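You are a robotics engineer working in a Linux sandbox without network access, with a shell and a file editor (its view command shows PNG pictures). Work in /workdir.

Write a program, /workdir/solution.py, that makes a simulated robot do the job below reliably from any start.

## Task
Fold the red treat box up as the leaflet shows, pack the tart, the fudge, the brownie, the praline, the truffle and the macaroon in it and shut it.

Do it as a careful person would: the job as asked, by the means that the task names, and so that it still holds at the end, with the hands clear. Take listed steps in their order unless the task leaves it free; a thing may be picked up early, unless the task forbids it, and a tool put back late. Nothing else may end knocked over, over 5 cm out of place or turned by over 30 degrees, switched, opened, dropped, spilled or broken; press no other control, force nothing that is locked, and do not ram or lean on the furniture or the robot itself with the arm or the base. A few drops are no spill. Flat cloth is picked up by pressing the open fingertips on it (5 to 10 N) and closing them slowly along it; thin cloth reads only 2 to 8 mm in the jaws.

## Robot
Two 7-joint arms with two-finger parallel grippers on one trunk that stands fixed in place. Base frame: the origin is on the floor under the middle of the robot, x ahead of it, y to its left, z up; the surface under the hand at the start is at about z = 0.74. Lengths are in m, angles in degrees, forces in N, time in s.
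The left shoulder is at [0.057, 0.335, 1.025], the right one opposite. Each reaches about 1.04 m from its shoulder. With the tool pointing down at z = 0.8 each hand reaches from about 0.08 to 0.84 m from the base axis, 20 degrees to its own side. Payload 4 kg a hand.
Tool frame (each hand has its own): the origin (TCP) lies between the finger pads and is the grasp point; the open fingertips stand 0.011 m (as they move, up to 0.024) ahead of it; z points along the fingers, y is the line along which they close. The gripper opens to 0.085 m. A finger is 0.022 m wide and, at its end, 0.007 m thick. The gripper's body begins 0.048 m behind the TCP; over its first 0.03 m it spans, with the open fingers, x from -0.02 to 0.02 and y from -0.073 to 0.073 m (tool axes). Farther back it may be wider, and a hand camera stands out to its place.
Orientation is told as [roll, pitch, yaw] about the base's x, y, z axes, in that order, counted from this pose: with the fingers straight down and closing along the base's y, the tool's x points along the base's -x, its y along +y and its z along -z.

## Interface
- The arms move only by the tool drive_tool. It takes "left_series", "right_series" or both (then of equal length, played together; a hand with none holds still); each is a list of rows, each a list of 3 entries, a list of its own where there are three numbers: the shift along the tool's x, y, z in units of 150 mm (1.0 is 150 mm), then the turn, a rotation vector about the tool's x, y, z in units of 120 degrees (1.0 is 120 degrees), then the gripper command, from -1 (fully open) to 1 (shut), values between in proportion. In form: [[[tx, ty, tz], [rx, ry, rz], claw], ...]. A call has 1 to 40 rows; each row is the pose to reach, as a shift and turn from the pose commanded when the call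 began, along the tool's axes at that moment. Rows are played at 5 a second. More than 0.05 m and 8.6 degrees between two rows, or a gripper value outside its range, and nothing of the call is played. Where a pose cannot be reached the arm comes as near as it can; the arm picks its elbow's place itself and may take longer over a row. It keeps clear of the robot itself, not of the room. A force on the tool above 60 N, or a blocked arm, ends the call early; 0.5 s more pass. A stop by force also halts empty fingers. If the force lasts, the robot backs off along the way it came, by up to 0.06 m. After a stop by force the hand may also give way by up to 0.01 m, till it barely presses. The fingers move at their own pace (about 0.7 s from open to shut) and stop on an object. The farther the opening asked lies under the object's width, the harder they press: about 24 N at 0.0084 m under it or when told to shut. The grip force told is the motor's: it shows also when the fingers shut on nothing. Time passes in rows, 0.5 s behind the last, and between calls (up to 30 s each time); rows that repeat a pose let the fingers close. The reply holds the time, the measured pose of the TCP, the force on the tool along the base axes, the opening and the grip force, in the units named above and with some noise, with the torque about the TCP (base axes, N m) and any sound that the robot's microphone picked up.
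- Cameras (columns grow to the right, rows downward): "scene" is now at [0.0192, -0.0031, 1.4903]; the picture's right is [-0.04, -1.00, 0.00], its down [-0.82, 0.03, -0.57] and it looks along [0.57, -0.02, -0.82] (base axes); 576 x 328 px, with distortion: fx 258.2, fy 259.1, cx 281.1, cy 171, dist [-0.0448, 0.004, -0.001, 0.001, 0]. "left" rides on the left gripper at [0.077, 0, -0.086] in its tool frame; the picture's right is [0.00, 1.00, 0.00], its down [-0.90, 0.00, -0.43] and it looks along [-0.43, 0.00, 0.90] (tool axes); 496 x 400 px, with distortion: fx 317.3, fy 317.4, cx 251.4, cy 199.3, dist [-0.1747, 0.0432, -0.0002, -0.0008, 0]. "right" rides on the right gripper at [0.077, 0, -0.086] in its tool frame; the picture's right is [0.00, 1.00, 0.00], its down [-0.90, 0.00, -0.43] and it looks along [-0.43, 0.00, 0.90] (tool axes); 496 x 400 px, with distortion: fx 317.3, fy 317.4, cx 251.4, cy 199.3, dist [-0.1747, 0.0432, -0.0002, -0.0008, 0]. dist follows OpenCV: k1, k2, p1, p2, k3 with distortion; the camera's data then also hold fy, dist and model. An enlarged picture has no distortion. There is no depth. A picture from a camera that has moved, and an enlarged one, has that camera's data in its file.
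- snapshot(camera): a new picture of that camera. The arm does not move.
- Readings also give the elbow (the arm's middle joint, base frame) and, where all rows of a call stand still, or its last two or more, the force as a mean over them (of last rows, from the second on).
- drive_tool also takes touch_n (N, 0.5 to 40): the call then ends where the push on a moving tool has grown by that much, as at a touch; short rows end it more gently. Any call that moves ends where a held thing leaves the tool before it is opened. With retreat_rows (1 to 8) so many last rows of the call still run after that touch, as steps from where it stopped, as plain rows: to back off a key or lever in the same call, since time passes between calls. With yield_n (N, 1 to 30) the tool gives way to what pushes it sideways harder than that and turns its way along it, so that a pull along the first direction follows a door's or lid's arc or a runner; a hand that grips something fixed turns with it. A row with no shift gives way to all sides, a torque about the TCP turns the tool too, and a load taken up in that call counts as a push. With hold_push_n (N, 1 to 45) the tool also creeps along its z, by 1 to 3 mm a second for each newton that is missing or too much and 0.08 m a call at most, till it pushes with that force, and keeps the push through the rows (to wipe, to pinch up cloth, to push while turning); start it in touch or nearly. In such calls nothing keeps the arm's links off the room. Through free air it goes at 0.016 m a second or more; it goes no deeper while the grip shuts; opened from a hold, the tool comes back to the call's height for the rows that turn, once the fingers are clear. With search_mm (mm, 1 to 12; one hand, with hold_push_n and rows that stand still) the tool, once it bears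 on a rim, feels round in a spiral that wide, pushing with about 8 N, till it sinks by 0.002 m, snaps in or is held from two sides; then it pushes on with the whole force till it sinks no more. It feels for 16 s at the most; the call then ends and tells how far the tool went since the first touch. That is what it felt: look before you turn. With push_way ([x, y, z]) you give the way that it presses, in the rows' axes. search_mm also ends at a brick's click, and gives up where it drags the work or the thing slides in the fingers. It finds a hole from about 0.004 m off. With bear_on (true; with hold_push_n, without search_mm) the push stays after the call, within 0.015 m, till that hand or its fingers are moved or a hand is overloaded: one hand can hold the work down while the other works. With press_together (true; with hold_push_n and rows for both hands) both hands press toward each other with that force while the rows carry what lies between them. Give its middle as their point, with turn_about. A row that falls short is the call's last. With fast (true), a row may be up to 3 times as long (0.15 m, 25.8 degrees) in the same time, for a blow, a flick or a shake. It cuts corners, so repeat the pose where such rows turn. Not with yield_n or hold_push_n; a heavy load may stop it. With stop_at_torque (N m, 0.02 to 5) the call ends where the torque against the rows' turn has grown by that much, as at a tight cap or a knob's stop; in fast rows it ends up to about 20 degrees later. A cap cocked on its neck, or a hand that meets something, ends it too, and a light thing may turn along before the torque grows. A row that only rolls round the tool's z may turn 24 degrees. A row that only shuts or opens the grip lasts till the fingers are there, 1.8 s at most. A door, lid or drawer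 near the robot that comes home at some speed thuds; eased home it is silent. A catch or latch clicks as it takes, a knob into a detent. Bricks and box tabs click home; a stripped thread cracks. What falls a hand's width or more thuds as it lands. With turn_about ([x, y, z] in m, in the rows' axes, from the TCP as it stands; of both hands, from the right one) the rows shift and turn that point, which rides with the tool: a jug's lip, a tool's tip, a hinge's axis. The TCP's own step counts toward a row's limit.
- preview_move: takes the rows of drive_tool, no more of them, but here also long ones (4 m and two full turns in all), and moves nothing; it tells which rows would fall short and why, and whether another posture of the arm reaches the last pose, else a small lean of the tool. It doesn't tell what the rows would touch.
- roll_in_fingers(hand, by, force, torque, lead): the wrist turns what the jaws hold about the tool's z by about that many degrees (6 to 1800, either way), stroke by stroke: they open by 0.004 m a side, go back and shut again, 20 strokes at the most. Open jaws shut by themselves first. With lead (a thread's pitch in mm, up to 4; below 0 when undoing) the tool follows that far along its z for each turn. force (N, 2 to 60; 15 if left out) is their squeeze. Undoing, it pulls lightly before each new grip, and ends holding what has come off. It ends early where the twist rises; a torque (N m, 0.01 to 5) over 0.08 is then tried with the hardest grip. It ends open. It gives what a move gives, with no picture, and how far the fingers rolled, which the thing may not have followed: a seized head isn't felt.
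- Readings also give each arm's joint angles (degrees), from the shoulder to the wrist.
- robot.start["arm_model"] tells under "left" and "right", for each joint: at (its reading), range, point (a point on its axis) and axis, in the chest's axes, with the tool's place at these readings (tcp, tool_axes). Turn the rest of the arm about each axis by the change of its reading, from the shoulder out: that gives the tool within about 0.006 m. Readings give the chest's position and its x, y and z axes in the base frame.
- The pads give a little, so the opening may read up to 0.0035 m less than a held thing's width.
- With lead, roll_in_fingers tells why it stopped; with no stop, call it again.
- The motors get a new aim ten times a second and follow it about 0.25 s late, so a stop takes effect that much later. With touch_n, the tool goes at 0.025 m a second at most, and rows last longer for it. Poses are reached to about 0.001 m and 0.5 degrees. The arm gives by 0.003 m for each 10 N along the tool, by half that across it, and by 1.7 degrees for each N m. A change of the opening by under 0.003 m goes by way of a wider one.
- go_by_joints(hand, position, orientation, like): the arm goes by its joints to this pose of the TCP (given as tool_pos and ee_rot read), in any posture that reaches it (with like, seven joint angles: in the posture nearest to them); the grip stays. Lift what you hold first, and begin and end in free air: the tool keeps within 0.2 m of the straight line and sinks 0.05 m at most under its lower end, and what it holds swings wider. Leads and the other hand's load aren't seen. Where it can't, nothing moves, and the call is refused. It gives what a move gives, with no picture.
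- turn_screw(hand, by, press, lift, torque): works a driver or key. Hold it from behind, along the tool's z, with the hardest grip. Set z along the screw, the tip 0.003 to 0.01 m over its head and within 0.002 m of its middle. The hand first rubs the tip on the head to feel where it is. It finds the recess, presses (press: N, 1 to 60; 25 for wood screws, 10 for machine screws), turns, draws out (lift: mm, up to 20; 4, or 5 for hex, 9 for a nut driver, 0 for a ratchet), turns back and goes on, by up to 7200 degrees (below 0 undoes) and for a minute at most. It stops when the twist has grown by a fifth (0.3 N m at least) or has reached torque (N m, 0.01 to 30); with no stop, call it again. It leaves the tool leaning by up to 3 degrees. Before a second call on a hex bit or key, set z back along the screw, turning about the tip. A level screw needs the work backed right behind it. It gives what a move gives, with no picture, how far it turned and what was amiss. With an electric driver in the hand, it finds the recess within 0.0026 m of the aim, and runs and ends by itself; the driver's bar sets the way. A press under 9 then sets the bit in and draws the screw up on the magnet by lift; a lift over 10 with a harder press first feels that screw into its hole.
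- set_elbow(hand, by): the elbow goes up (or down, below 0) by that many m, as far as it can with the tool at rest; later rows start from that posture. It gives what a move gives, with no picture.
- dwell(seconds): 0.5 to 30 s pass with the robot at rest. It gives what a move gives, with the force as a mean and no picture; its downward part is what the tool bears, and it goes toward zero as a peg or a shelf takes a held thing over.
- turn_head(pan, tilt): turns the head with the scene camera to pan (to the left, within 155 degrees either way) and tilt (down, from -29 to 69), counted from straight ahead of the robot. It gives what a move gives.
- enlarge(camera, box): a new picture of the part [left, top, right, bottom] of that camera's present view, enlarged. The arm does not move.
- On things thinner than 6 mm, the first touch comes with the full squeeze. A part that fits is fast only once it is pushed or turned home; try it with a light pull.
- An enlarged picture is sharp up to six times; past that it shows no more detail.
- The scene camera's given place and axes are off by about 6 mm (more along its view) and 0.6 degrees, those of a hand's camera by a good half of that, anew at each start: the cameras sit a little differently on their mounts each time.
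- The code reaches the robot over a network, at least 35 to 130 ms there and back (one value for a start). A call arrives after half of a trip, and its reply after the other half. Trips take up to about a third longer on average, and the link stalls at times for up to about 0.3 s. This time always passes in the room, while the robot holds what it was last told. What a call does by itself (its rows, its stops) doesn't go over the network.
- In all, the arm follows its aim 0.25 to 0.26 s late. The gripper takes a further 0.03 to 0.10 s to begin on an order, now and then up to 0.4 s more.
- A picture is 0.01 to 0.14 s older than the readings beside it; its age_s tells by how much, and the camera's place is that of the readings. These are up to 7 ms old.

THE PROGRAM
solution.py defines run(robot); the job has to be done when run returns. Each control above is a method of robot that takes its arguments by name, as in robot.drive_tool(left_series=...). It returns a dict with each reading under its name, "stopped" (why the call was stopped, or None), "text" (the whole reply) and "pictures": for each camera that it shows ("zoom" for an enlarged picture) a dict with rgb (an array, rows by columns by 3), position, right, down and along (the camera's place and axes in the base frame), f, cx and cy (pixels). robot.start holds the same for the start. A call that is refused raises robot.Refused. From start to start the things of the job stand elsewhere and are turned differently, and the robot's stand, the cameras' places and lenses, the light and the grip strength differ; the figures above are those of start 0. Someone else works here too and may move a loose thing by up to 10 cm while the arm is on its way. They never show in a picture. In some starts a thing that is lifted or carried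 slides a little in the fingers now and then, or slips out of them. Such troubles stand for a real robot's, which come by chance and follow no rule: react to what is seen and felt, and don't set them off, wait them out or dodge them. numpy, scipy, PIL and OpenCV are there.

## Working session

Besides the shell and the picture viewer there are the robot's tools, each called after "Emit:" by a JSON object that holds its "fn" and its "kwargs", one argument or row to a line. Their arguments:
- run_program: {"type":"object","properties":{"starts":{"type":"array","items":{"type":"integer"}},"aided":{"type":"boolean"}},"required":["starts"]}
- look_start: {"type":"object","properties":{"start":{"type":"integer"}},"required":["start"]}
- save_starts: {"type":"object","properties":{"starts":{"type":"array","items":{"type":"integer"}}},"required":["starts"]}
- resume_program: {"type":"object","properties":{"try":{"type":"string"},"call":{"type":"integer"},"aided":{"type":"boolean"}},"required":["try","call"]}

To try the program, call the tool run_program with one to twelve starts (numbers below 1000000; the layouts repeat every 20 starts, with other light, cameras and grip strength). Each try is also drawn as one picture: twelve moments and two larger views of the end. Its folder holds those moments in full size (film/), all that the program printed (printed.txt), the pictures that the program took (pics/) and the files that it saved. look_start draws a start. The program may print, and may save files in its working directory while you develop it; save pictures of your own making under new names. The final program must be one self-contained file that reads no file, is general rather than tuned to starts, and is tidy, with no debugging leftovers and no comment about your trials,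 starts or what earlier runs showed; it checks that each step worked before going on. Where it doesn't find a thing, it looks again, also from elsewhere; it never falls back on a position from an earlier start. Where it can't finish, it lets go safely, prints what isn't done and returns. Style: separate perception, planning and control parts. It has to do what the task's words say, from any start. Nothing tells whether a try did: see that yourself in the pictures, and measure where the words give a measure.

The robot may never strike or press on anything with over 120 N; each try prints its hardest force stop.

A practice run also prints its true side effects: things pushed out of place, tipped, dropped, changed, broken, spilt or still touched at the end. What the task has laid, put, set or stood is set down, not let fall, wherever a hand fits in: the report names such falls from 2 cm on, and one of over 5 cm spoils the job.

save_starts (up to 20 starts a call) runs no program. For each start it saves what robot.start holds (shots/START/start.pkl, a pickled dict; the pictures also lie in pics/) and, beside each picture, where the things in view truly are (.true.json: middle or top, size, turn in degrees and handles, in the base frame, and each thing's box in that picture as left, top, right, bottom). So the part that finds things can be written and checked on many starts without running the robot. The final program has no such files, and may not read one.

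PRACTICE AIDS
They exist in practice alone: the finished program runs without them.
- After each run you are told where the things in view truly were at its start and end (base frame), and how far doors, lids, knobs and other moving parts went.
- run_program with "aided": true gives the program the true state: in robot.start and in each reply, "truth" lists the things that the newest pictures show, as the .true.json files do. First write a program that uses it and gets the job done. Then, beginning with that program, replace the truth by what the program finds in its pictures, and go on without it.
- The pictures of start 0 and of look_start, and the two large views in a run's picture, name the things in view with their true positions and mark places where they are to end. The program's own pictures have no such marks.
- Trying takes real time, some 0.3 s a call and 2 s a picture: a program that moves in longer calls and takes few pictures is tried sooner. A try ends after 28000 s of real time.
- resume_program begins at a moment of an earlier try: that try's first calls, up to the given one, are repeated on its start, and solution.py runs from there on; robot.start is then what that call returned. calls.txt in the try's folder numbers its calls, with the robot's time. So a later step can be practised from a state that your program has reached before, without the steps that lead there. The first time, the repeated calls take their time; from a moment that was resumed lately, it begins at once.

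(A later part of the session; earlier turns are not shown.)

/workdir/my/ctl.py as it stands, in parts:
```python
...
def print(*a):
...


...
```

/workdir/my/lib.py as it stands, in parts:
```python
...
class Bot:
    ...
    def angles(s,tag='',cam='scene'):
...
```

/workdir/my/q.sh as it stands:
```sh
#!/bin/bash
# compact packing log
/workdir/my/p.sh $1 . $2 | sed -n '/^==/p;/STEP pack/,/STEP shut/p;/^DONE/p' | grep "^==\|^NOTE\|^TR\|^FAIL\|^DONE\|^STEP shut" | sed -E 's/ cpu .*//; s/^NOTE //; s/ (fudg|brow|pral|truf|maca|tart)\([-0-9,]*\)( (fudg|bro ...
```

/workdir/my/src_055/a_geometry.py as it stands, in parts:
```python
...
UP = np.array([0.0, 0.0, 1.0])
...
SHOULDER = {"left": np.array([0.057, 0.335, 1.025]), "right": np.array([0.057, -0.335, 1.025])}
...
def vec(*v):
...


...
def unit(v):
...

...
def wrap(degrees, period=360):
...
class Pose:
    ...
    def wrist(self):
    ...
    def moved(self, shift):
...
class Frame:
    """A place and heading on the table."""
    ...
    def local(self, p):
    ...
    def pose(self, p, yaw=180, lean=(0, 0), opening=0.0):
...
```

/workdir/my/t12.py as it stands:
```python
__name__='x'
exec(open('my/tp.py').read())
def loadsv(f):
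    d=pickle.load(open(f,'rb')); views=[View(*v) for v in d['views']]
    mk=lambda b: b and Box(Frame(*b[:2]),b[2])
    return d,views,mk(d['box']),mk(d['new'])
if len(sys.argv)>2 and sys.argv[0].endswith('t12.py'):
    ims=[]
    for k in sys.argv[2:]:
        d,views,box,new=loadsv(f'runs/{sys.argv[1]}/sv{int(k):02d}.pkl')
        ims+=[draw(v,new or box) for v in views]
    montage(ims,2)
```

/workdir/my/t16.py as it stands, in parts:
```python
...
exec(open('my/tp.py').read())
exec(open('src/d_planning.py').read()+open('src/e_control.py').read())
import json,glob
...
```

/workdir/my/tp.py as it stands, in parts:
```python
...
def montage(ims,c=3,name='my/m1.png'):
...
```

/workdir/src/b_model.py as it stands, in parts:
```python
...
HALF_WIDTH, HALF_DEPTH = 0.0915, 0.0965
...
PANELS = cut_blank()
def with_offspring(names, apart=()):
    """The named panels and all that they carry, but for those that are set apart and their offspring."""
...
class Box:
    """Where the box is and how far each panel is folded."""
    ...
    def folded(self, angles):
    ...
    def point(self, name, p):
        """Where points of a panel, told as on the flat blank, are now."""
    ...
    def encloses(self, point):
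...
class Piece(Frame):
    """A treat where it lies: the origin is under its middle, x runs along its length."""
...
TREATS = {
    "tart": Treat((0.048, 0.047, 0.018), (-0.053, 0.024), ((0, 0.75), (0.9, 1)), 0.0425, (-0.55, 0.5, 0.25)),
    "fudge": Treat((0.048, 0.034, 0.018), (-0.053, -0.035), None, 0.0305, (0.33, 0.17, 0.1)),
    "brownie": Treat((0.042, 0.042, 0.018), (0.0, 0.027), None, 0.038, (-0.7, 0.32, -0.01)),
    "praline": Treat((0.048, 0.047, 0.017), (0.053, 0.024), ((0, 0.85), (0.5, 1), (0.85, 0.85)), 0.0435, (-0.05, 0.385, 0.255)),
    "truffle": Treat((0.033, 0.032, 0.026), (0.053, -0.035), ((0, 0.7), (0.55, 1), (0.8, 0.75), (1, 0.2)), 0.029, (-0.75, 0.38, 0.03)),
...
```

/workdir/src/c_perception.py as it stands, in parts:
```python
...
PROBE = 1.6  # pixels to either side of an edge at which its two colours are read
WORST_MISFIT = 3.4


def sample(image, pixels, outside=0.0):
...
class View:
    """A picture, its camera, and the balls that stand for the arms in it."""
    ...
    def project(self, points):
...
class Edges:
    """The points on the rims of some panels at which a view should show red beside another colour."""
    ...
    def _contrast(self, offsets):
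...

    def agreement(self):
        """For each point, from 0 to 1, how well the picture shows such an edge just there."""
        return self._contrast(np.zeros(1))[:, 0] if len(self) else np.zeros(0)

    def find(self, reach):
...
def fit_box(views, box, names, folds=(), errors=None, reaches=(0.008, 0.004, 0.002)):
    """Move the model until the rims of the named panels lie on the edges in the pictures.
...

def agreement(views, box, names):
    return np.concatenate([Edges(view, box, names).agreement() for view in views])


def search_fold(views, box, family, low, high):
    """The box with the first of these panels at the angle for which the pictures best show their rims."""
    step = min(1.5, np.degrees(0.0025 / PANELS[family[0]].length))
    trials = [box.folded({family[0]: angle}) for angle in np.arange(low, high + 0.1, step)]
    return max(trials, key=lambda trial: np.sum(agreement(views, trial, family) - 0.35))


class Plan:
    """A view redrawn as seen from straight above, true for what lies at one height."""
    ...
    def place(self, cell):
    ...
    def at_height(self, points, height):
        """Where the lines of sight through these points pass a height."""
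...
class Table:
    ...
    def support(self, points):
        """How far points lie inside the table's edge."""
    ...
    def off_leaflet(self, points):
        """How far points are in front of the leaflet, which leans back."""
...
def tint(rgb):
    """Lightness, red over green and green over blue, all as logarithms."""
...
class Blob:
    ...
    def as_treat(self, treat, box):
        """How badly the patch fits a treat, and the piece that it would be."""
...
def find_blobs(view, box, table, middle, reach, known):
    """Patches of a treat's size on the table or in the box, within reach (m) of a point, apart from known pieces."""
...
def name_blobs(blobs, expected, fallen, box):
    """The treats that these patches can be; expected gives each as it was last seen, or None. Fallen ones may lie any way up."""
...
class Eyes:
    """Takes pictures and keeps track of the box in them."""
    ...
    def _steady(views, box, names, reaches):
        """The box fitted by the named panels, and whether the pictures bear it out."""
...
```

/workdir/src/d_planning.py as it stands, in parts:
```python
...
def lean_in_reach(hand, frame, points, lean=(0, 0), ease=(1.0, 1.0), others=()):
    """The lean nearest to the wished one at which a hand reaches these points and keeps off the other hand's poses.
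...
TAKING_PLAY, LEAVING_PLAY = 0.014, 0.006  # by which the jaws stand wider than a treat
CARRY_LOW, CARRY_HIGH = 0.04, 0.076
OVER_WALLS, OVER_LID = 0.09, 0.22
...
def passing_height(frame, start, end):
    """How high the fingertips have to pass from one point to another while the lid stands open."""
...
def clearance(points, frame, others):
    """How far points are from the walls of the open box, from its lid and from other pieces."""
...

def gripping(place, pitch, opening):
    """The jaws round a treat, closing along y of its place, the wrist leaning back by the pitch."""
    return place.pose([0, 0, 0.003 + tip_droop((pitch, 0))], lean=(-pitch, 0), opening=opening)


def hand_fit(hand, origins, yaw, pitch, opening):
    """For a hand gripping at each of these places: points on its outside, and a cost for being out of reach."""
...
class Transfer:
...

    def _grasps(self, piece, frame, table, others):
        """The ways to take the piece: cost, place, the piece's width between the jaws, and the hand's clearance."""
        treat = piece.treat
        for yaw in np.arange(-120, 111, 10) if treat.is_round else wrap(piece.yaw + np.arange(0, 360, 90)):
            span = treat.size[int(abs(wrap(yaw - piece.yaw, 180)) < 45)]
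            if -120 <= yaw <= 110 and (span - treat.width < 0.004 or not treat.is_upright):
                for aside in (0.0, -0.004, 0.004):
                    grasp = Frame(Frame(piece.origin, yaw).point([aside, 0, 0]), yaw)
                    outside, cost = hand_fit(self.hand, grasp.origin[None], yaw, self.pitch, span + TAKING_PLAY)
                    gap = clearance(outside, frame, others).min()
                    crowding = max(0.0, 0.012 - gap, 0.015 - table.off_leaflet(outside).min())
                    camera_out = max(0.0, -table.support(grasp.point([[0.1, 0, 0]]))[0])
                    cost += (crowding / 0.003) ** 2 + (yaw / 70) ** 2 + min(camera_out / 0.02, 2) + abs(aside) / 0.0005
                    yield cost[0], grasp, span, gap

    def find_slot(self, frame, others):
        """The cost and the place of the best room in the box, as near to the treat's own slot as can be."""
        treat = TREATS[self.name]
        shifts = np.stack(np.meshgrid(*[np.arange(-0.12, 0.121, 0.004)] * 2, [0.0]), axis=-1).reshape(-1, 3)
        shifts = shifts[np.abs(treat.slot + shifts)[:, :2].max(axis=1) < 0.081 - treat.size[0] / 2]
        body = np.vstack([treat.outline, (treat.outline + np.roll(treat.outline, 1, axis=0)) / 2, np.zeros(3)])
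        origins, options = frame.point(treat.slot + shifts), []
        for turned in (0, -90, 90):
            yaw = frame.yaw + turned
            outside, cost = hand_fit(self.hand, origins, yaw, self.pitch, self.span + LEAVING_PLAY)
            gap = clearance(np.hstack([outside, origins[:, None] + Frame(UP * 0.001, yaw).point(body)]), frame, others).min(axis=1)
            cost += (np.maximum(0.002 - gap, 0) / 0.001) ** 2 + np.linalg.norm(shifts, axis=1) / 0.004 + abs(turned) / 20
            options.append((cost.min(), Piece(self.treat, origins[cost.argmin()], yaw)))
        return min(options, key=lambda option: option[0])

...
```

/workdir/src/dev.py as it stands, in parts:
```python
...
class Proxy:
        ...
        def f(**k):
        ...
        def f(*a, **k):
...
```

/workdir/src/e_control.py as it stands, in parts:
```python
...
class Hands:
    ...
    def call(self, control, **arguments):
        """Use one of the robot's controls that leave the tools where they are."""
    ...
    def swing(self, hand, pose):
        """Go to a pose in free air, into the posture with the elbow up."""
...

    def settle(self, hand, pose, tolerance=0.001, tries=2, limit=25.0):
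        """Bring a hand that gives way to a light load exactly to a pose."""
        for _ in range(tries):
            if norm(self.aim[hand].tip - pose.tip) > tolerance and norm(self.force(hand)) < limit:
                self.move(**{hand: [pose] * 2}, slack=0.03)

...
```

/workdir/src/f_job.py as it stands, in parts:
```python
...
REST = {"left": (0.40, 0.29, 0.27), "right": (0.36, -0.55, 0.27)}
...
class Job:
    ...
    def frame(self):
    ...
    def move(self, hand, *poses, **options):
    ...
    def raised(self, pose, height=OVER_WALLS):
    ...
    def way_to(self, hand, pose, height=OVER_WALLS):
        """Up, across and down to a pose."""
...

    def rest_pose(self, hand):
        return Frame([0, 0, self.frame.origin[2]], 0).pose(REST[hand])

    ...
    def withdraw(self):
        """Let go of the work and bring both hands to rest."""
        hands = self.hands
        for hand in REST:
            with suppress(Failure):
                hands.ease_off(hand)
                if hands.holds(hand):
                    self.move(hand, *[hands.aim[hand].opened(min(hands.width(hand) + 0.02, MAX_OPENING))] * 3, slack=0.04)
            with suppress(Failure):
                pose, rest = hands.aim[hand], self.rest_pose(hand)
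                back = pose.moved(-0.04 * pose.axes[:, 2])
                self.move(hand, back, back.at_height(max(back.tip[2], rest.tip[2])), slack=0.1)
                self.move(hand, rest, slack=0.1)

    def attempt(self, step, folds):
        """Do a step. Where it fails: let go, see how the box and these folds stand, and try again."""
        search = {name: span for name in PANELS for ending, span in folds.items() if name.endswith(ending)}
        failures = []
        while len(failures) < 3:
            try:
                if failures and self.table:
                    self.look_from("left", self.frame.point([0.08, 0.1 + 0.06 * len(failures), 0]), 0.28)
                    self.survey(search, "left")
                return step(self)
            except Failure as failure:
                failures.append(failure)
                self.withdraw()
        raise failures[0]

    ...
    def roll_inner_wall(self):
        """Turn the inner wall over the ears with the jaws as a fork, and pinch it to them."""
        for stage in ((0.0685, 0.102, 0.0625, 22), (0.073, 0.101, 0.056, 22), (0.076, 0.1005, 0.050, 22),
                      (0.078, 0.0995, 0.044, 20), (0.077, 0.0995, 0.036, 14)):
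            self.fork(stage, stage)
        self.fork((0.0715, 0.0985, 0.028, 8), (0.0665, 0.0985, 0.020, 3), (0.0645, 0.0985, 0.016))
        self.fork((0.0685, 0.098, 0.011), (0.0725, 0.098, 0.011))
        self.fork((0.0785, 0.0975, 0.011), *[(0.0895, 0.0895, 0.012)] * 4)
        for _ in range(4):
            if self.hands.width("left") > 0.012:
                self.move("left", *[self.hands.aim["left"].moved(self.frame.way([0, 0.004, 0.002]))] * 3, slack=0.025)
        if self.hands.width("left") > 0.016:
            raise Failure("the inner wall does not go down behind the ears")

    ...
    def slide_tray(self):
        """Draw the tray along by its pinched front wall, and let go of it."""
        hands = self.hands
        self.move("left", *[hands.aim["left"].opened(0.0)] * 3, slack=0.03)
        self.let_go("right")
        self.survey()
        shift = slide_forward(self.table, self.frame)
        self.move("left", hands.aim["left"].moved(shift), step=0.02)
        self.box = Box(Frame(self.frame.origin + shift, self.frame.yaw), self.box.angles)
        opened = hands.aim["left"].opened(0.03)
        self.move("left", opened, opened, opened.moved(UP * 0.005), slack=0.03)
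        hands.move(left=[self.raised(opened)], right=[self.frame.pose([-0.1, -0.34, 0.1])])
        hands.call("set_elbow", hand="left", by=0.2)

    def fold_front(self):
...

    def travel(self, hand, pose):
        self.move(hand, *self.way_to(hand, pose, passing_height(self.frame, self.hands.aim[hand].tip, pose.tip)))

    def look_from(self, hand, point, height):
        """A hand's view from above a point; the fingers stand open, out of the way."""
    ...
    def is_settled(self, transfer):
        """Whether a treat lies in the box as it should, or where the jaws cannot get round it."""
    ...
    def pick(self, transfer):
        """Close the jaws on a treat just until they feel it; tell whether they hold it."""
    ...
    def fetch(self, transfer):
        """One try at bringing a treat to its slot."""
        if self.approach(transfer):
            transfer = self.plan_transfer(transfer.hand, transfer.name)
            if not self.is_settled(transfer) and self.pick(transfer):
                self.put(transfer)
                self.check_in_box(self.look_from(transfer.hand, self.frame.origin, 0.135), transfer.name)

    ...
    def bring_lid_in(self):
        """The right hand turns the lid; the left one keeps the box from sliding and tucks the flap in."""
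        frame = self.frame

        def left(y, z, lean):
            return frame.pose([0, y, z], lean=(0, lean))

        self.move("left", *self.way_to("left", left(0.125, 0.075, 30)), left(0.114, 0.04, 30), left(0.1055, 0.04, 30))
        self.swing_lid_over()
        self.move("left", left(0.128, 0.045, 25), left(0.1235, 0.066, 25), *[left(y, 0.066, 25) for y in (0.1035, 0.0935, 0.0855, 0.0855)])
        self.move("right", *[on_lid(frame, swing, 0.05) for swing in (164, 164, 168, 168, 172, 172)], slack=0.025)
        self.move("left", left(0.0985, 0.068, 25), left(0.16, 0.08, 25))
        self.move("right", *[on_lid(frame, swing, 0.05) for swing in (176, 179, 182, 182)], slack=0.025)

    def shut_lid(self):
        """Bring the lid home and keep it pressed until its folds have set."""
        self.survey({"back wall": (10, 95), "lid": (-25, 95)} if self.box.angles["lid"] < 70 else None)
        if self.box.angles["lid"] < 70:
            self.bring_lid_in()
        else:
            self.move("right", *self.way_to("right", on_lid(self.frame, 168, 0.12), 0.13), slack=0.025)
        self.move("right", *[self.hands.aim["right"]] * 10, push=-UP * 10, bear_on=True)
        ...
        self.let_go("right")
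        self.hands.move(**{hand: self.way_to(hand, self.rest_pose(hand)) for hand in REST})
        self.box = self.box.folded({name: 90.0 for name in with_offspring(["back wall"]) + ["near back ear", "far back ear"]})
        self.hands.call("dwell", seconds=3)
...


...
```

```bash
cd /workdir; cat my/tp.py | head -30; cat > my/t21.py <<'E'
import sys; A=sys.argv[1:]; sys.argv=['x']
exec(open('my/t12.py').read())
import glob,multiprocessing as mp
def one(f):
    d,views,box,new=loadsv(f); search=d['search']
    if not search or not new or len(views)>2: return []
    steady=[n for n in PANELS if n not in with_offspring(search)]
    fitted,sure=Eyes._steady(views,box,steady,(.008,.004,.002)); out=[]
    for name,(lo,hi) in search.items():
        fam=with_offspring([name],search); old=fitted; fitted=search_fold(views,fitted,fam,lo,hi)
        a=agreement(views,fitted,fam); o=agreement(views,old,fam); T=d['truth']
        out.append((f[5:],name,old.angles[name],fitted.angles[name],T[name]['now'] if name in T else np.nan,np.sum(a-.35),len(a),np.sum(o-.35),len(o)))
    return out
fs=sorted(sum((glob.glob(f'runs/{a}_start*/sv*.pkl') for a in A),[]))
import __main__; one.__module__='__main__'; __main__.one=one
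with mp.Pool(8) as p: r=sum(p.map(one,fs),[])
print(len(r))
for x in sorted(r,key=lambda x:x[5])[:32]: print('%s %-14s old %.0f new %.0f true %.0f score %.1f/%d old %.1f/%d'%x)
print('wrong:')
for x in r:
    if abs(x[3]-x[4])>6: print('%s %-14s old %.0f new %.0f true %.0f score %.1f/%d old %.1f/%d'%x)
E
python3 my/t21.py 055 058; python3 my/t12.py 058_start24 19 15
```

```text
import pickle,sys,time
exec(open('src/a_geometry.py').read()+open('src/b_model.py').read()+open('src/c_perception.py').read())
from PIL import Image
def T_of(t): return {x['name'].replace('red treat box ','').replace('red treat ',''):x for x in t}
def draw(view,box,names=None,scale=1):
    im=cv2.resize(view.picture['rgb'],None,fx=scale,fy=scale,interpolation=cv2.INTER_CUBIC)
    e=Edges(view,box,names or list(PANELS)); a=e.agreement()
    for p,g in zip(e.pixels,a): cv2.circle(im,tuple(int(x) for x in np.round(((p+.5)*scale-.5)*8)),8,(0,255,255) if g>.5 else (0,0,255),-1,cv2.LINE_AA,3)
    return im
def montage(ims,c=3,name='my/m1.png'):
    w=max(i.shape[1] for i in ims);h=max(i.shape[0] for i in ims)
    W=Image.new('RGB',(w*min(c,len(ims)),h*((len(ims)+c-1)//c)))
    for i,im in enumerate(ims): W.paste(Image.fromarray(im),(i%c*w,i//c*h))
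    W.save(name)
if __name__=='__main__':
    allv=[]
    for s in (0,7):
        data=pickle.load(open(f'runs/038_start{s}/views.pkl','rb'))
        b=T_of(data[0][2])['box']; true=Frame([*b['centre'][:2],.74],b['yaw']%360-180)
        views=[View(c,p,[],np.zeros(6)) for c,p,t,tp in data[1:]]
        errors={}; t=time.time()
        box=fit_box(views,Box(true),list(PANELS),errors=errors,reaches=(.02,.012,.008,.004,.002,.002))
        print(s,round(time.time()-t,1),np.round(true.local(box.frame.origin)*1000,1),round(box.frame.yaw-true.yaw,2))
        for c,e in errors.items(): print('  ',c,np.round(e[:3]*1000,1),np.round(e[3:],2))
        for v in views:
            e=Edges(v,box,list(PANELS)); n=len(e); a=e.agreement().mean(); e.find(.003); m=e.misses(box); print('    ',v.camera,n,len(e),round(a,2),np.round([np.median(m),np.median(np.abs(m))],2))
        allv.append((views,box))
    pickle.dump([([(v.camera,v.picture,v.eye,v.axes) for v in vs],(b.frame.origin,b.frame.yaw)) for vs,b in allv],open('my/cal.pkl','wb'))
    montage([draw(v,allv[0][1]) for v in allv[0][0][:6]])
605
055_start31/sv04.pkl near back ear  old 0 new 6 true -34 score -2.6/8 old -3.1/9
055_start31/sv05.pkl near back ear  old 6 new 0 true -35 score -2.1/9 old -2.8/8
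055_start20/sv14.pkl wall top       old 0 new 0 true 2 score 0.0/0 old 0.0/0
055_start22/sv14.pkl wall top       old 0 new 0 true 4 score 0.0/0 old 0.0/0
055_start27/sv15.pkl wall top       old 0 new 0 true 5 score 0.0/0 old 0.0/0
055_start28/sv14.pkl wall top       old 0 new 0 true 2 score 0.0/0 old 0.0/0
055_start29/sv14.pkl wall top       old 0 new 0 true 4 score 0.0/0 old 0.0/0
055_start31/sv15.pkl wall top       old 0 new 0 true 3 score 0.0/0 old 0.0/0
055_start32/sv14.pkl wall top       old 0 new 0 true 4 score 0.0/0 old 0.0/0
055_start33/sv14.pkl wall top       old 0 new 0 true 5 score 0.0/0 old 0.0/0
055_start34/sv14.pkl wall top       old 0 new 0 true 3 score 0.0/0 old 0.0/0
055_start37/sv14.pkl wall top       old 0 new 0 true 4 score 0.0/0 old 0.0/0
055_start38/sv14.pkl wall top       old 0 new 0 true 4 score 0.0/0 old 0.0/0
055_start39/sv14.pkl wall top       old 0 new 0 true 4 score 0.0/0 old 0.0/0
058_start21/sv15.pkl wall top       old 0 new 0 true 4 score 0.0/0 old 0.0/0
058_start23/sv14.pkl wall top       old 0 new 0 true 3 score 0.0/0 old 0.0/0
058_start24/sv14.pkl wall top       old 0 new 0 true 2 score 0.0/0 old 0.0/0
058_start25/sv14.pkl wall top       old 0 new 0 true 2 score 0.0/0 old 0.0/0
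058_start26/sv14.pkl wall top       old 0 new 0 true 3 score 0.0/0 old 0.0/0
058_start30/sv14.pkl wall top       old 0 new 0 true 2 score 0.0/0 old 0.0/0
055_start31/sv05.pkl near front ear old -12 new -2 true -35 score 1.2/8 old -0.5/7
055_start39/sv12.pkl near front ear old -33 new 84 true 81 score 1.4/40 old -8.6/27
058_start24/sv15.pkl front wall     old 0 new 63 true 52 score 2.0/82 old -34.0/100
058_start24/sv19.pkl far wing       old 0 new 81 true nan score 2.0/30 old 1.6/30
055_start39/sv04.pkl near back ear  old 0 new -34 true -32 score 2.2/5 old -4.2/12
055_start20/sv12.pkl near front ear old -34 new 84 true 82 score 2.4/45 old -9.1/26
055_start31/sv04.pkl near front ear old 0 new -13 true -34 score 2.5/6 old -0.2/16
055_start33/sv04.pkl near back ear  old 0 new -34 true -33 score 3.2/5 old -4.2/12
058_start24/sv06.pkl far front ear  old 0 new -37 true -39 score 3.6/14 old -4.4/14
058_start25/sv12.pkl near front ear old -34 new 84 true 82 score 3.7/45 old -9.1/26
055_start22/sv12.pkl near front ear old -33 new 83 true 81 score 3.7/41 old -9.3/27
055_start34/sv04.pkl near side      old 17 new 90 true 90 score 3.8/74 old -18.2/52
wrong:
055_start29/sv22.pkl flap           old 0 new 12 true 18 score 11.8/57 old -14.3/57
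055_start31/sv04.pkl near side      old 16 new 64 true 89 score 15.6/64 old -18.2/52
055_start31/sv04.pkl near back ear  old 0 new 6 true -34 score -2.6/8 old -3.1/9
055_start31/sv04.pkl near front ear old 0 new -13 true -34 score 2.5/6 old -0.2/16
055_start31/sv05.pkl near side      old 63 new 64 true 93 score 14.9/63 old 2.6/44
055_start31/sv05.pkl near back ear  old 6 new 0 true -35 score -2.1/9 old -2.8/8
055_start31/sv05.pkl near front ear old -12 new -2 true -35 score 1.2/8 old -0.5/7
055_start31/sv23.pkl flap           old 0 new 12 true 18 score 10.4/56 old -13.8/56
055_start34/sv20.pkl far wing       old 0 new 10 true 19 score 6.6/34 old -2.9/32
055_start34/sv22.pkl flap           old 0 new 14 true 22 score 10.6/57 old -15.0/57
058_start24/sv15.pkl front wall     old 0 new 63 true 52 score 2.0/82 old -34.0/100
058_start24/sv28.pkl flap           old -0 new 12 true 19 score 11.3/56 old -15.4/57
058_start25/sv79.pkl flap           old 77 new 76 true 88 score 12.3/22 old -1.0/3
058_start25/sv81.pkl flap           old 77 new 76 true 86 score 13.3/21 old 0.2/1
058_start26/sv03.pkl near side      old 0 new 26 true 16 score 33.3/99 old -18.7/77
```

View /workdir/my/m1.png

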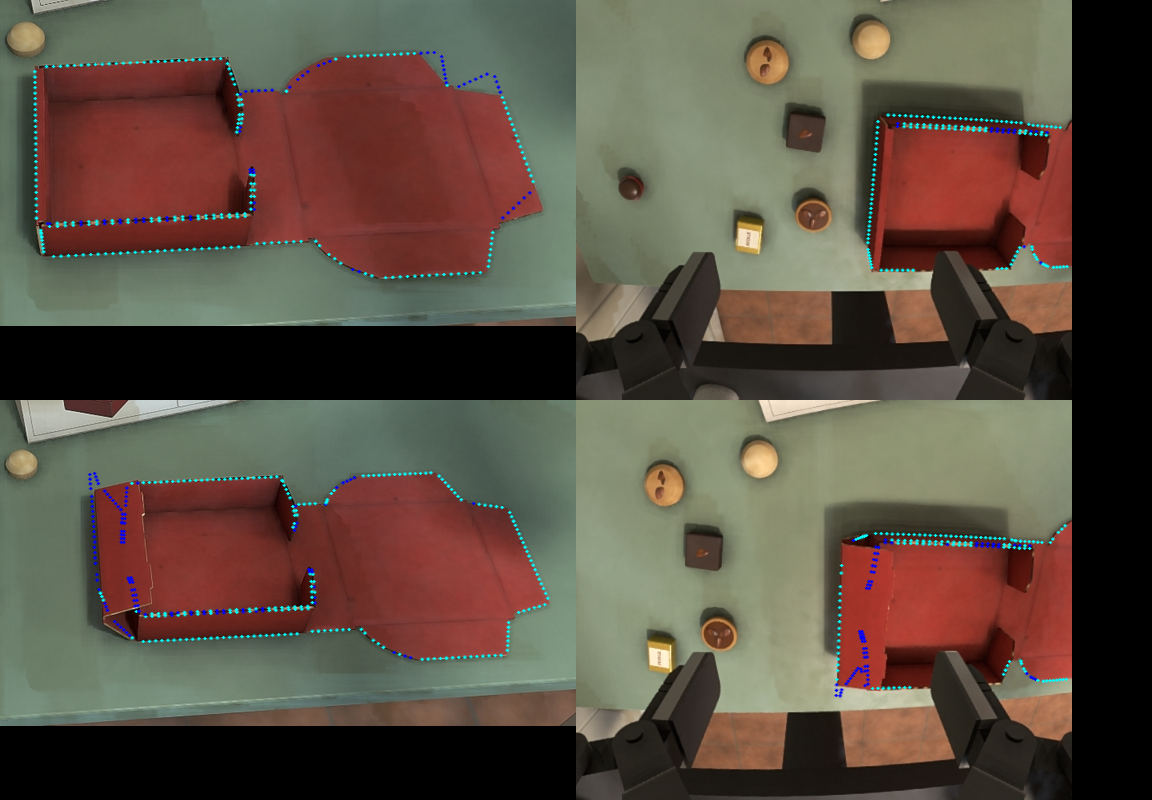

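```bash
cd /workdir; python3 - <<'E'
import re
p='src/c_perception.py'; s=open(p).read()
s=s.replace('''    def agreement(self):
        """For each point, from 0 to 1, how well the picture shows such an edge just there."""
        return self._contrast(np.zeros(1))[:, 0] if len(self) else np.zeros(0)
''','''    def agreement(self, play=0.0):
        """For each point, from 0 to 1, how well the picture shows such an edge there, or at least within play (pixels)."""
        if not len(self):
            return np.zeros(0)
        contrast = self._contrast(vec(0, -play, play))
        return np.maximum(contrast[:, 0], SHARE * contrast.max(axis=1))
''')
s=s.replace('''def agreement(views, box, names):
    return np.concatenate([Edges(view, box, names).agreement() for view in views])
''','''def agreement(views, box, names, play=0.0):
    return np.concatenate([Edges(view, box, names).agreement(play) for view in views])
''')
s=s.replace("np.sum(agreement(views, trial, family) - 0.35))","np.sum(agreement(views, trial, family, PLAY) - 0.35))")
s=s.replace("WORST_MISFIT = 3.4\n","WORST_MISFIT = 3.4\nimport os; SHARE, PLAY = eval(os.environ.get('SP', '0.8, 2.0'))\n")
open(p,'w').write(s)
E
cat > my/t22.py <<'E'
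import sys; A=sys.argv[1:]; sys.argv=['x']
exec(open('my/t12.py').read())
import glob,multiprocessing as mp
def one(f):
    d,views,box,new=loadsv(f); search=d['search']
    if not search or not new or len(views)>2: return []
    steady=[n for n in PANELS if n not in with_offspring(search)]
    fitted,sure=Eyes._steady(views,box,steady,(.008,.004,.002))
    for name,(lo,hi) in search.items(): fitted=search_fold(views,fitted,with_offspring([name],search),lo,hi)
    b=fit_box(views,fitted,list(PANELS),[n for n in PANELS if fitted.angles[n] or n in search],reaches=(.003,.003,.002)); T=d['truth']
    return [(f[5:],n,box.angles[n],new.angles[n],b.angles[n],T[n]['now'] if n in T else np.nan) for n in search]
fs=sorted(sum((glob.glob(f'runs/{a}_start*/sv*.pkl') for a in A),[]))
import __main__; one.__module__='__main__'; __main__.one=one
with mp.Pool(8) as p: r=sum(p.map(one,fs),[])
e=np.array([x[4]-x[5] for x in r]); print(len(r),'rms of small %.2f'%np.sqrt(np.mean(e[np.abs(e)<5]**2)))
for x in r:
    if abs(x[4]-x[5])>5 or (np.isnan(x[5]) and abs(x[3]-x[4])>4): print('  %s %-14s before %.0f was %.0f now %.0f true %.0f'%x)
E
nproc; for sp in "0,0" "0.8,2.0" "0.7,2.5"; do echo $sp; SP=$sp OMP_NUM_THREADS=1 python3 my/t22.py 050 055 058; done
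```

```text
2
0,0
1085 rms of small 1.26
  050_start1/sv14.pkl wall top       before 0 was -1 now -1 true 4
  050_start16/sv23.pkl far wing       before 19 was 56 now 56 true 90
  050_start16/sv24.pkl far wing       before 56 was 56 now 56 true 93
  050_start5/sv14.pkl wall top       before 0 was -0 now -0 true 5
  050_start6/sv22.pkl flap           before 0 was 13 now 13 true 20
  050_start8/sv04.pkl near side      before 16 was 60 now 60 true 90
  050_start8/sv04.pkl near back ear  before 0 was 10 now 10 true -34
  050_start8/sv04.pkl near front ear before 0 was -14 now -14 true -34
  050_start8/sv05.pkl near side      before 60 was 60 now 60 true 93
  050_start8/sv05.pkl near back ear  before 10 was 11 now 11 true -35
  050_start8/sv05.pkl near front ear before -14 was -0 now -0 true -35
  055_start27/sv15.pkl inner wall     before 0 was 18 now 18 true 11
  055_start29/sv22.pkl flap           before 0 was 12 now 12 true 18
  055_start31/sv04.pkl near side      before 16 was 63 now 63 true 89
  055_start31/sv04.pkl near back ear  before 0 was 6 now 6 true -34
  055_start31/sv04.pkl near front ear before 0 was -12 now -12 true -34
  055_start31/sv05.pkl near side      before 63 was 63 now 63 true 93
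  055_start31/sv05.pkl near back ear  before 6 was 1 now 1 true -35
  055_start31/sv05.pkl near front ear before -12 was -1 now -1 true -35
  055_start31/sv23.pkl flap           before 0 was 12 now 12 true 18
  055_start33/sv22.pkl flap           before 0 was 16 now 16 true 21
  055_start34/sv22.pkl flap           before 0 was 15 now 15 true 22
  055_start39/sv22.pkl flap           before 0 was 14 now 14 true 19
  058_start21/sv15.pkl inner wall     before 0 was 19 now 19 true 13
  058_start24/sv15.pkl front wall     before 0 was 61 now 61 true 52
  058_start25/sv79.pkl flap           before 77 was 77 now 77 true 88
  058_start25/sv81.pkl flap           before 77 was 77 now 77 true 86
  058_start26/sv03.pkl near side      before 0 was 23 now 23 true 16
  058_start26/sv22.pkl flap           before 0 was 13 now 13 true 18
0.8,2.0
Still running in the background as job /tmp/bash_jobs.1000/e817cae20d24 (pid 11322).
```

```bash
cd /workdir; cp -r src my/src_058; python3 - <<'E'
p='src/d_planning.py'; s=open(p).read()
old=s[s.index("    def _grasps(self"):s.index("    def find_slot(")]
new='''    def _grasps(self, piece, frame, table, others):
        """The ways to take the piece: cost, place, the piece's width between the jaws, and the hand's clearance."""
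        treat = piece.treat
        yaws = np.arange(-120, 111, 10) if treat.is_round else wrap(piece.yaw + np.arange(0, 360, 90))
        for yaw in yaws[(yaws >= -120) & (yaws <= 110)]:
            span = treat.size[int(treat.is_round or abs(wrap(yaw - piece.yaw, 180)) < 45)]
            for aside in (0.0, -0.004, 0.004):
                grasp = Frame(Frame(piece.origin, yaw).point([aside, 0, 0]), yaw)
                outside, cost = hand_fit(self.hand, grasp.origin[None], yaw, self.pitch, span + TAKING_PLAY)
                gap = WALL_IN_JAWS if straddles_wall(frame, grasp, span + TAKING_PLAY) else clearance(outside, frame, others).min()
                crowding = max(0.0, 0.012 - gap, 0.015 - table.off_leaflet(outside).min())
                camera_out = max(0.0, -table.support(grasp.point([[0.1, 0, 0]]))[0])
                cost += (crowding / 0.003) ** 2 + (yaw / 70) ** 2 + min(camera_out / 0.02, 2) + abs(aside) / 0.0005
                yield cost[0] + 12 * (span > treat.width + 0.004), grasp, span, gap

'''
s=s.replace(old,new)
s=s.replace('''def gripping(place, pitch, opening):''','''def straddles_wall(frame, place, opening):
    """Whether jaws that stand so wide about a place would have a wall of the box between them."""
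    ends = frame.local(place.point([[0, -opening / 2, 0], [0, opening / 2, 0]]))
    return np.prod(np.abs(ends[:, :2]).max(axis=1) - HALF_WIDTH) < 0


def gripping(place, pitch, opening):''')
s=s.replace('''CARRY_LOW, CARRY_HIGH''','''WALL_IN_JAWS = -0.03  # counts as the clearance of a grasp that would take the box along
CARRY_LOW, CARRY_HIGH''',1)
open(p,'w').write(s)

p='src/e_control.py'; s=open(p).read()
s=s.replace('''    def settle(self, hand''','''    def elbow_juts(self, hand, pose):
        """Whether an elbow that is swung outward as now would stand out at the robot's side with the hand at a pose."""
        shoulder = SHOULDER[hand]
        outward = unit(np.cross(UP, self.aim[hand].wrist - shoulder)) * np.sign(shoulder[1])
        swung = (self.reply[hand + "_elbow"] - shoulder) @ outward
        return swung > 0.05 and pose.wrist[1] / shoulder[1] > 0.3

    def settle(self, hand''')
open(p,'w').write(s)

p='src/f_job.py'; s=open(p).read()
s=s.replace('''    def rest_pose(self, hand):''','''    def travel(self, hand, pose, **options):
        """Go to a pose over all that is in the way, the elbow kept off the room's walls."""
        way = self.way_to(hand, pose, passing_height(self.frame, self.hands.aim[hand].tip, pose.tip))
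        if self.hands.elbow_juts(hand, pose):
            self.move(hand, way[0], **options)
            self.hands.call("set_elbow", hand=hand, by=0.2)
        self.move(hand, *way, **options)

    def rest_pose(self, hand):''',1)
s=s.replace('''    def travel(self, hand, pose):
        self.move(hand, *self.way_to(hand, pose, passing_height(self.frame, self.hands.aim[hand].tip, pose.tip)))

''','')
s=s.replace('''                pose, rest = hands.aim[hand], self.rest_pose(hand)
                back = pose.moved(-0.04 * pose.axes[:, 2])
                self.move(hand, back, back.at_height(max(back.tip[2], rest.tip[2])), slack=0.1)
                self.move(hand, rest, slack=0.1)
''','''                pose, rest = hands.aim[hand], self.rest_pose(hand)
                back = pose.moved(-0.04 * pose.axes[:, 2])
                self.move(hand, back, self.raised(back), slack=0.1)
                if hands.elbow_juts(hand, rest):
                    hands.call("set_elbow", hand=hand, by=0.2)
                self.move(hand, self.raised(hands.aim[hand], REST[hand][2]), rest, slack=0.1)
''')
s=s.replace('''        hands.move(left=[self.raised(opened)], right=[self.frame.pose([-0.1, -0.34, 0.1])])
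        hands.call("set_elbow", hand="left", by=0.2)
''','''        hands.move(left=[self.raised(opened, 0.14)], right=[self.frame.pose([-0.1, -0.34, 0.1])])
        hands.swing("left", self.frame.pose([0, 0.03, 0.14], lean=lean_in_reach("left", self.frame, [0, 0.03, 0.14], (-10, 10))))
''')
s=s.replace('''        """Turn the inner wall over the ears with the jaws as a fork, and pinch it to them."""
''','''        """Turn the inner wall over the ears with the jaws as a fork, and pinch it to them."""
        self.box = self.box.folded({"wall top": 40.0, "inner wall": 70.0})  # as far as they spring back if let go
''')
s=s.replace('''        self.move("left", *self.way_to("left", left(0.125, 0.075, 30)), left(0.114, 0.04, 30), left(0.1055, 0.04, 30))
''','''        self.travel("left", left(0.125, 0.075, 30))
        self.move("left", left(0.114, 0.04, 30), left(0.1055, 0.04, 30))
''')
s=s.replace('''        self.hands.move(**{hand: self.way_to(hand, self.rest_pose(hand)) for hand in REST})
''','''        self.withdraw()
''')
s=s.replace('''            if not self.is_settled(transfer) and self.pick(transfer):''','''            if not self.is_settled(transfer) and transfer.gap > WALL_IN_JAWS and self.pick(transfer):''')
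open(p,'w').write(s)
E
sleep 420; cat /tmp/bash_jobs.1000/e817cae20d24/stdout | sed -n '/^0.8,2.0/,$p'
```

```text
0.8,2.0
1085 rms of small 1.19
  050_start1/sv14.pkl wall top       before 0 was -1 now -1 true 4
  050_start5/sv14.pkl wall top       before 0 was -0 now -0 true 5
  050_start6/sv18.pkl near wing      before 0 was 19 now 27 true 19
  055_start27/sv15.pkl inner wall     before 0 was 18 now 17 true 11
  058_start21/sv15.pkl inner wall     before 0 was 19 now 19 true 13
  058_start24/sv15.pkl front wall     before 0 was 61 now 61 true 52
  058_start24/sv19.pkl flap           before 0 was 58 now -2 true nan
  058_start24/sv19.pkl far wing       before 0 was 80 now -1 true nan
  058_start25/sv79.pkl flap           before 77 was 77 now 72 true 88
  058_start25/sv81.pkl flap           before 77 was 77 now 77 true 86
  058_start26/sv03.pkl near side      before 0 was 23 now 23 true 16
0.7,2.5
1085 rms of small 1.20
  050_start1/sv14.pkl wall top       before 0 was -1 now -1 true 4
  050_start5/sv14.pkl wall top       before 0 was -0 now -0 true 5
  050_start6/sv18.pkl near wing      before 0 was 19 now 27 true 19
  055_start27/sv15.pkl inner wall     before 0 was 18 now 17 true 11
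  058_start21/sv15.pkl inner wall     before 0 was 19 now 19 true 13
  058_start24/sv15.pkl front wall     before 0 was 61 now 61 true 52
  058_start24/sv19.pkl flap           before 0 was 58 now -1 true nan
  058_start24/sv19.pkl far wing       before 0 was 80 now -1 true nan
  058_start25/sv79.pkl flap           before 77 was 77 now 77 true 88
  058_start25/sv81.pkl flap           before 77 was 77 now 77 true 86
  058_start26/sv03.pkl near side      before 0 was 23 now 23 true 16
```

```bash
cd /workdir; python3 - <<'E'
p='src/c_perception.py'; s=open(p).read()
s=s.replace("import os; SHARE, PLAY = eval(os.environ.get('SP', '0.8, 2.0'))\n","")
s=s.replace("SHARE * contrast","0.7 * contrast").replace("family, PLAY)","family, play=2.5)")
open(p,'w').write(s)
E
cat > my/t9.py <<'E'
__name__='x'
exec(open('my/tp.py').read())
np.set_printoptions(suppress=True,linewidth=200)
class TB(Table):
    def __init__(s,top):
        s.top=top; s.plan=Plan.__new__(Plan); s.plan.low=vec(.1,-.95); s.plan.pixel=.005
import os; V=os.environ.get("V")
def load(f):
    d=pickle.load(open(f,'rb')); v=View(*d['view']); box=Box(Frame(*d['box'][:2]),d['box'][2])
    before={n:p and Piece(TREATS[n],*p) for n,p in d['before'].items()}
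    known={n:p for n,p in before.items() if p and box.encloses(p.origin) and n!=d['sought']}
    return d,v,box,before,known
def detect(f):
    d,v,box,before,known=load(f)
    blobs=find_blobs(v,box,TB(d['top']),d['middle'],d['reach'],known.values())
    return d,v,box,blobs,name_blobs(blobs,{n:p for n,p in before.items() if n not in known},d.get('fallen',set()),box)
def show(f):
    d,v,box,blobs,got=detect(f)
    im=v.picture['rgb'].copy()
    for b in blobs:
        o=b.outline[:,0]/1000; o=np.c_[o,np.full(len(o),b.plan.height)]
        cv2.polylines(im,[np.round(v.project(o)).astype(np.int32)],True,(0,255,255),1)
        if V: print(f[-8:],np.round(b.middle[:2],3),b.tint.round(2),' '.join(f'{n[:4]} {b.as_treat(t,box)[0]:.1f}' for n,t in TREATS.items()))
    print(f[-9:],d['sought'],' '.join(f"{n[:4]}{np.round((p.origin-d['truth'][n]['centre'])[:2]*1000)}"+('' if TREATS[n].is_round else f"{wrap(p.yaw-d['truth'][n]['yaw'],90):.0f}") for n,p in got.items()))
    for n,t in TREATS.items():
        if n in d['truth']:
            cv2.circle(im,tuple(int(x) for x in v.project(vec(*d['truth'][n]['centre']))),2,(255,0,255),-1)
    return im
if len(sys.argv)>2 and sys.argv[0].endswith('t9.py'):
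    montage([show(f'runs/{sys.argv[1]}/tr{int(k):02d}.pkl') for k in sys.argv[2:]],2)
E
my/q.sh 058 30 | head -60
```

```text
== 058_start30
TR28 #241 scene tart=False err ... true(123,439,9) tilt 0
  (8 False)
TR36 #251 scene tart=True err ... true(123,439,9) tilt 0
TR38 #254 left tart=True err tart(-0,-1) true(124,439,9) tilt 0
pick tart left cost 0 span 47 pitch 0 yaw 0 gap 25 at (591,327) slot (-53,24,0)
drop tart at 31,220,40 tilt 30
TR39 #262 left tart=False err  true(47,218,17) tilt 34
TR40 #266 scene tart=True err tart|(-73,-111) ... true(47,218,17) tilt 34
TR42 #269 left tart=False err  true(47,218,17) tilt 34
  (11 False)
TR53 #285 left tart=True err tart|(-1,-1) true(47,218,17) tilt 34
TR55 #288 left tart=True err ... true(47,218,17) tilt 34
pick tart left cost 0 span 47 pitch 0 yaw 0 gap 14 at (512,120) slot (-53,24,0)
TR57 #294 left tart=True err tart|(7,12) fudg(1,-2,-2) true(47,218,18) tilt 35
pick tart left cost 0 span 48 pitch 0 yaw 3 gap 14 at (522,119) slot (-53,24,0)
TR59 #300 left tart=True err tart|(8,13) ... true(48,218,17) tilt 34
pick tart left cost 0 span 48 pitch 0 yaw 6 gap 14 at (524,120) slot (-53,24,0)
TR61 #306 left tart=True err tart|(8,14) brow(-1,-0,-2) true(48,218,17) tilt 35
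pick tart left cost 0 span 48 pitch 0 yaw 6 gap 15 at (524,121) slot (-53,24,0)
TR63 #312 left tart=True err tart|(8,14) ... true(48,218,17) tilt 35
pick tart left cost 0 span 48 pitch 0 yaw 6 gap 15 at (524,121) slot (-53,24,0)
TR65 #318 left tart=True err tart|(8,14) ... true(48,218,17) tilt 35
pick tart left cost 0 span 48 pitch 0 yaw 6 gap 15 at (524,121) slot (-53,24,0)
TR67 #324 left fudge=True err fudg(-0,-2,-2) true(55,365,9) tilt 0
pick fudge left cost 0 span 34 pitch 0 yaw 45 gap 52 at (522,252) slot (-53,-35,0)
drop fudge at -34,35,76 tilt 37
TR68 #332 left fudge=True err fudg(-0,-1,-2) true(-10,38,12) tilt 0
TR70 #335 left brownie=True err ... true(134,159,9) tilt 0
pick brownie left cost 10 span 42 pitch 0 yaw 15 gap 22 at (602,48) slot (36,19,0)
drop brownie at 92,99,76 tilt 42
TR71 #343 left brownie=False err  true(135,159,9) tilt 0
TR72 #347 scene brownie=True err ... true(135,159,9) tilt 0
TR74 #350 left brownie=True err ... true(135,159,9) tilt 0
pick brownie left cost 10 span 42 pitch 0 yaw -9 gap 34 at (625,22) slot (36,19,0)
TR76 #360 left brownie=True err brow(-1,-1,-3) true(36,18,20) tilt 153
TR78 #363 left praline=False err  true(39,247,8) tilt 0
  (30 False)
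TR109 #405 left truffle=True err truf(1,-1) true(241,333,13) tilt 0
pick truffle left cost 1 span 32 pitch 0 yaw 0 gap 48 at (710,221) slot (53,-39,0)
TR111 #415 left truffle=False err  true(199,401,13) tilt 0
TR112 #417 left truffle=True err ... true(199,401,13) tilt 0
TR114 #420 left truffle=True err ... true(199,401,13) tilt 0
pick truffle left cost 1 span 32 pitch 0 yaw 0 gap 68 at (668,290) slot (53,-39,0)
drop truffle at 169,308,40 tilt -11
TR115 #428 left truffle=False err  true(92,277,16) tilt 71
TR116 #432 scene truffle=True err tart|(-77,-96) truf^(-1,-2) maca(-4,-3) true(92,277,16) tilt 71
TR118 #435 left truffle=True err truf^(-5,-2) maca(-1,0) true(92,277,16) tilt 71
pick truffle left cost 1 span 32 pitch 0 yaw 0 gap 40 at (555,164) slot (53,-39,0)
TR120 #449 left truffle=False err  true(56,-37,19) tilt 71
  (29 False)
TR150 #489 left macaroon=True err maca(2,-1) true(163,255,12) tilt 0
pick macaroon left cost 1 span 40 pitch 0 yaw 0 gap 102 at (633,143) slot (-4,-34,0)
drop macaroon at 81,110,76 tilt 9
TR151 #497 left macaroon=False err  true(112,200,12) tilt 0
TR152 #501 scene macaroon=True err tart|(-73,-96) maca(-4,-3) true(112,200,12) tilt 0
TR154 #504 left macaroon=True err maca(2,-2) true(112,200,12) tilt 0
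pick macaroon left cost 1 span 40 pitch 0 yaw 0 gap 47 at (582,87) slot (-4,-34,0)
TR156 #513 left macaroon=True err maca(2,-0) true(-7,-35,15) tilt 0
TR158 #516 left fudge=True err fudg(-1,-1,-2) true(-11,38,12) tilt 0
```

```bash
cd /workdir; python3 my/t9.py 058_start30 28 29 40 61 78 120; sed -n '/^TR55/,/^TR57/p' runs/058_start30/log.txt | cut -c1-150
```

```text
/tr28.pkl tart maca[-4. -3.] pral[-1. -2.] fudg[ 1. -2.]1 brow[ 0. -2.]1 truf[-3. -3.]
/tr29.pkl tart pral[-1. -1.]
/tr40.pkl tart maca[-4. -3.] fudg[ 1. -2.]1 brow[ 0. -1.]-2 truf[-3. -3.] tart[ -72. -112.] pral[  8. -16.]
/tr61.pkl tart brow[-1. -0.]-2 tart[ 8. 14.]
/tr78.pkl praline 
tr120.pkl truffle 
TR55 #288 left tart=True err tart(-3,13) maca(-3,-0) true(47,218,17) tilt 34 cpu 0.1
NOTE pick tart left cost 0 span 47 pitch 0 yaw 0 gap 14 at (512,120) slot (-53,24,0)
  pick #289 t422 L(44,229,74)F(1,0,-0)w60.7g0 R(-1,-390,60)F(0,0,-1) | fwg=90 flap=77 fw=90 iw=98 nfe=90 nwg=90 wt=81 box(-1,1,-0)
  touch #290 t425 L(43,230,15)F(0,-0,-0)w60.7g0 R(-1,-390,60)F(0,0,-1) | fwg=90 flap=77 fw=90 iw=98 nfe=90 nwg=90 wt=81 box(-1,1,-0) stopped in row 2 
  pick #291 t426 L(44,230,91)F(1,-1,1)w60.7g0 R(-1,-390,60)F(-0,1,-0) | fwg=90 flap=77 fw=90 iw=98 nfe=90 nwg=90 wt=81 box(-1,1,-0)
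  travel #292 t428 L(43,231,89)F(0,1,0)w84.9g0 R(-1,-390,60)F(-0,-0,-0) | fwg=90 flap=77 fw=90 iw=98 nfe=90 nwg=90 wt=81 box(-1,1,-0)
SV56 #293 moved(-0,0,0.0) err(-1,1,-0.1) bw=36? fbe=85? ffe=90? fs=89? fwg=90 flap=79/77 fw=90 iw=98 nbe=87? nfe=93/90 ns=90? nwg=90 wt=82 ag 0.87/317
TR57 #294 left tart=True err tart|(7,12) fudg(1,-2,-2) true(47,218,18) tilt 35 cpu 0.1
TR550 #1049 scene truffle=False err  true(56,-37,19) tilt 71 cpu 0.2
TR551 #1049 left truffle=False err  true(56,-37,19) tilt 71 cpu 0.1
TR552 #1050 scene truffle=False err  true(56,-37,19) tilt 71 cpu 0.2
TR553 #1050 left truffle=False err  true(56,-37,19) tilt 71 cpu 0.1
  travel #1051 t1106 L(131,408,251)F(0,0,0)w85.2g0 R(152,-188,253)F(1,-0,0)w85.1g0 | bw=36 fbe=84 fs=89 fwg=90 flap=77 nbe=86 nwg=90 box(-1,1,0)
  travel #1053 t1109 L(131,408,250)F(1,0,0)w85.2g0 R(-111,-444,269)F(-1,-1,-1) | fwg=90 flap=77 fw=90 iw=98 nbe=86 nwg=90 wt=81 box(-1,1,0)
TR554 #1055 scene truffle=False err  true(56,-37,19) tilt 71 cpu 0.2
TR555 #1055 right truffle=False err  true(56,-37,19) tilt 71 cpu 0.1
TR556 #1056 scene truffle=False err  true(56,-37,19) tilt 71 cpu 0.2
TR557 #1056 right truffle=False err  true(56,-37,19) tilt 71 cpu 0.1
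  travel #1057 t1111 L(131,408,251)F(-1,-1,-0)w85.2g0 R(-17,-439,251)F(0,1,-1)w85.3g0 | bw=36 fwg=90 flap=77 fw=90 iw=98 nwg=90 wt=81 box(-1,1,0)
  travel #1059 t1113 L(131,408,250)F(0,0,-1)w85.2g0 R(-109,-438,269)F(-1,1,0) | fwg=90 flap=77 fw=90 iw=98 nbe=86 nwg=90 wt=81 box(-1,1,0)
TR558 #1061 scene truffle=False err  true(56,-37,19) tilt 71 cpu 0.2
TR559 #1061 right truffle=False err  true(56,-37,19) tilt 71 cpu 0.1
TR560 #1062 scene truffle=False err  true(56,-37,19) tilt 71 cpu 0.1
TR561 #1062 right truffle=False err  true(56,-37,19) tilt 71 cpu 0.1
FAIL try Failure('not in the box: tart, praline') pack:1703 J -22,44,-56,67,35,86,-28 -82,18,-60,97,17,74,19
  withdraw #1063 t1115 L(132,409,291)F(1,0,-0)w85.2g0 R(-108,-438,268)F(-0,0,1) | bw=36 fwg=90 flap=77 fw=90 nbe=86 nwg=90 wt=81 box(-1,1,0)
  withdraw #1064 t1116 L(-70,401,269)F(-1,1,-0) R(-108,-438,268)F(-0,-1,0) | bw=36 fwg=90 flap=77 fw=90 iw=98 nwg=90 wt=81 box(-1,1,0)
  withdraw #1065 t1117 L(-69,401,269)F(0,1,0) R(-110,-439,308)F(0,-0,0) | fwg=90 flap=77 fw=90 iw=98 nwg=90 wt=81 box(-1,1,0)
  withdraw #1066 t1118 L(-69,401,269)F(-1,0,-1) R(-108,-436,269)F(0,0,0) | fwg=90 flap=77 fw=90 iw=98 nbe=86 nwg=90 wt=81 box(-1,1,0)
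FAIL end Failure('not in the box: tart, praline') pack:1703 <- attempt:1233 <- attempt:1237 J -50,17,-72,101,17,74,-26 -81,18,-59,97,16,74,19
```

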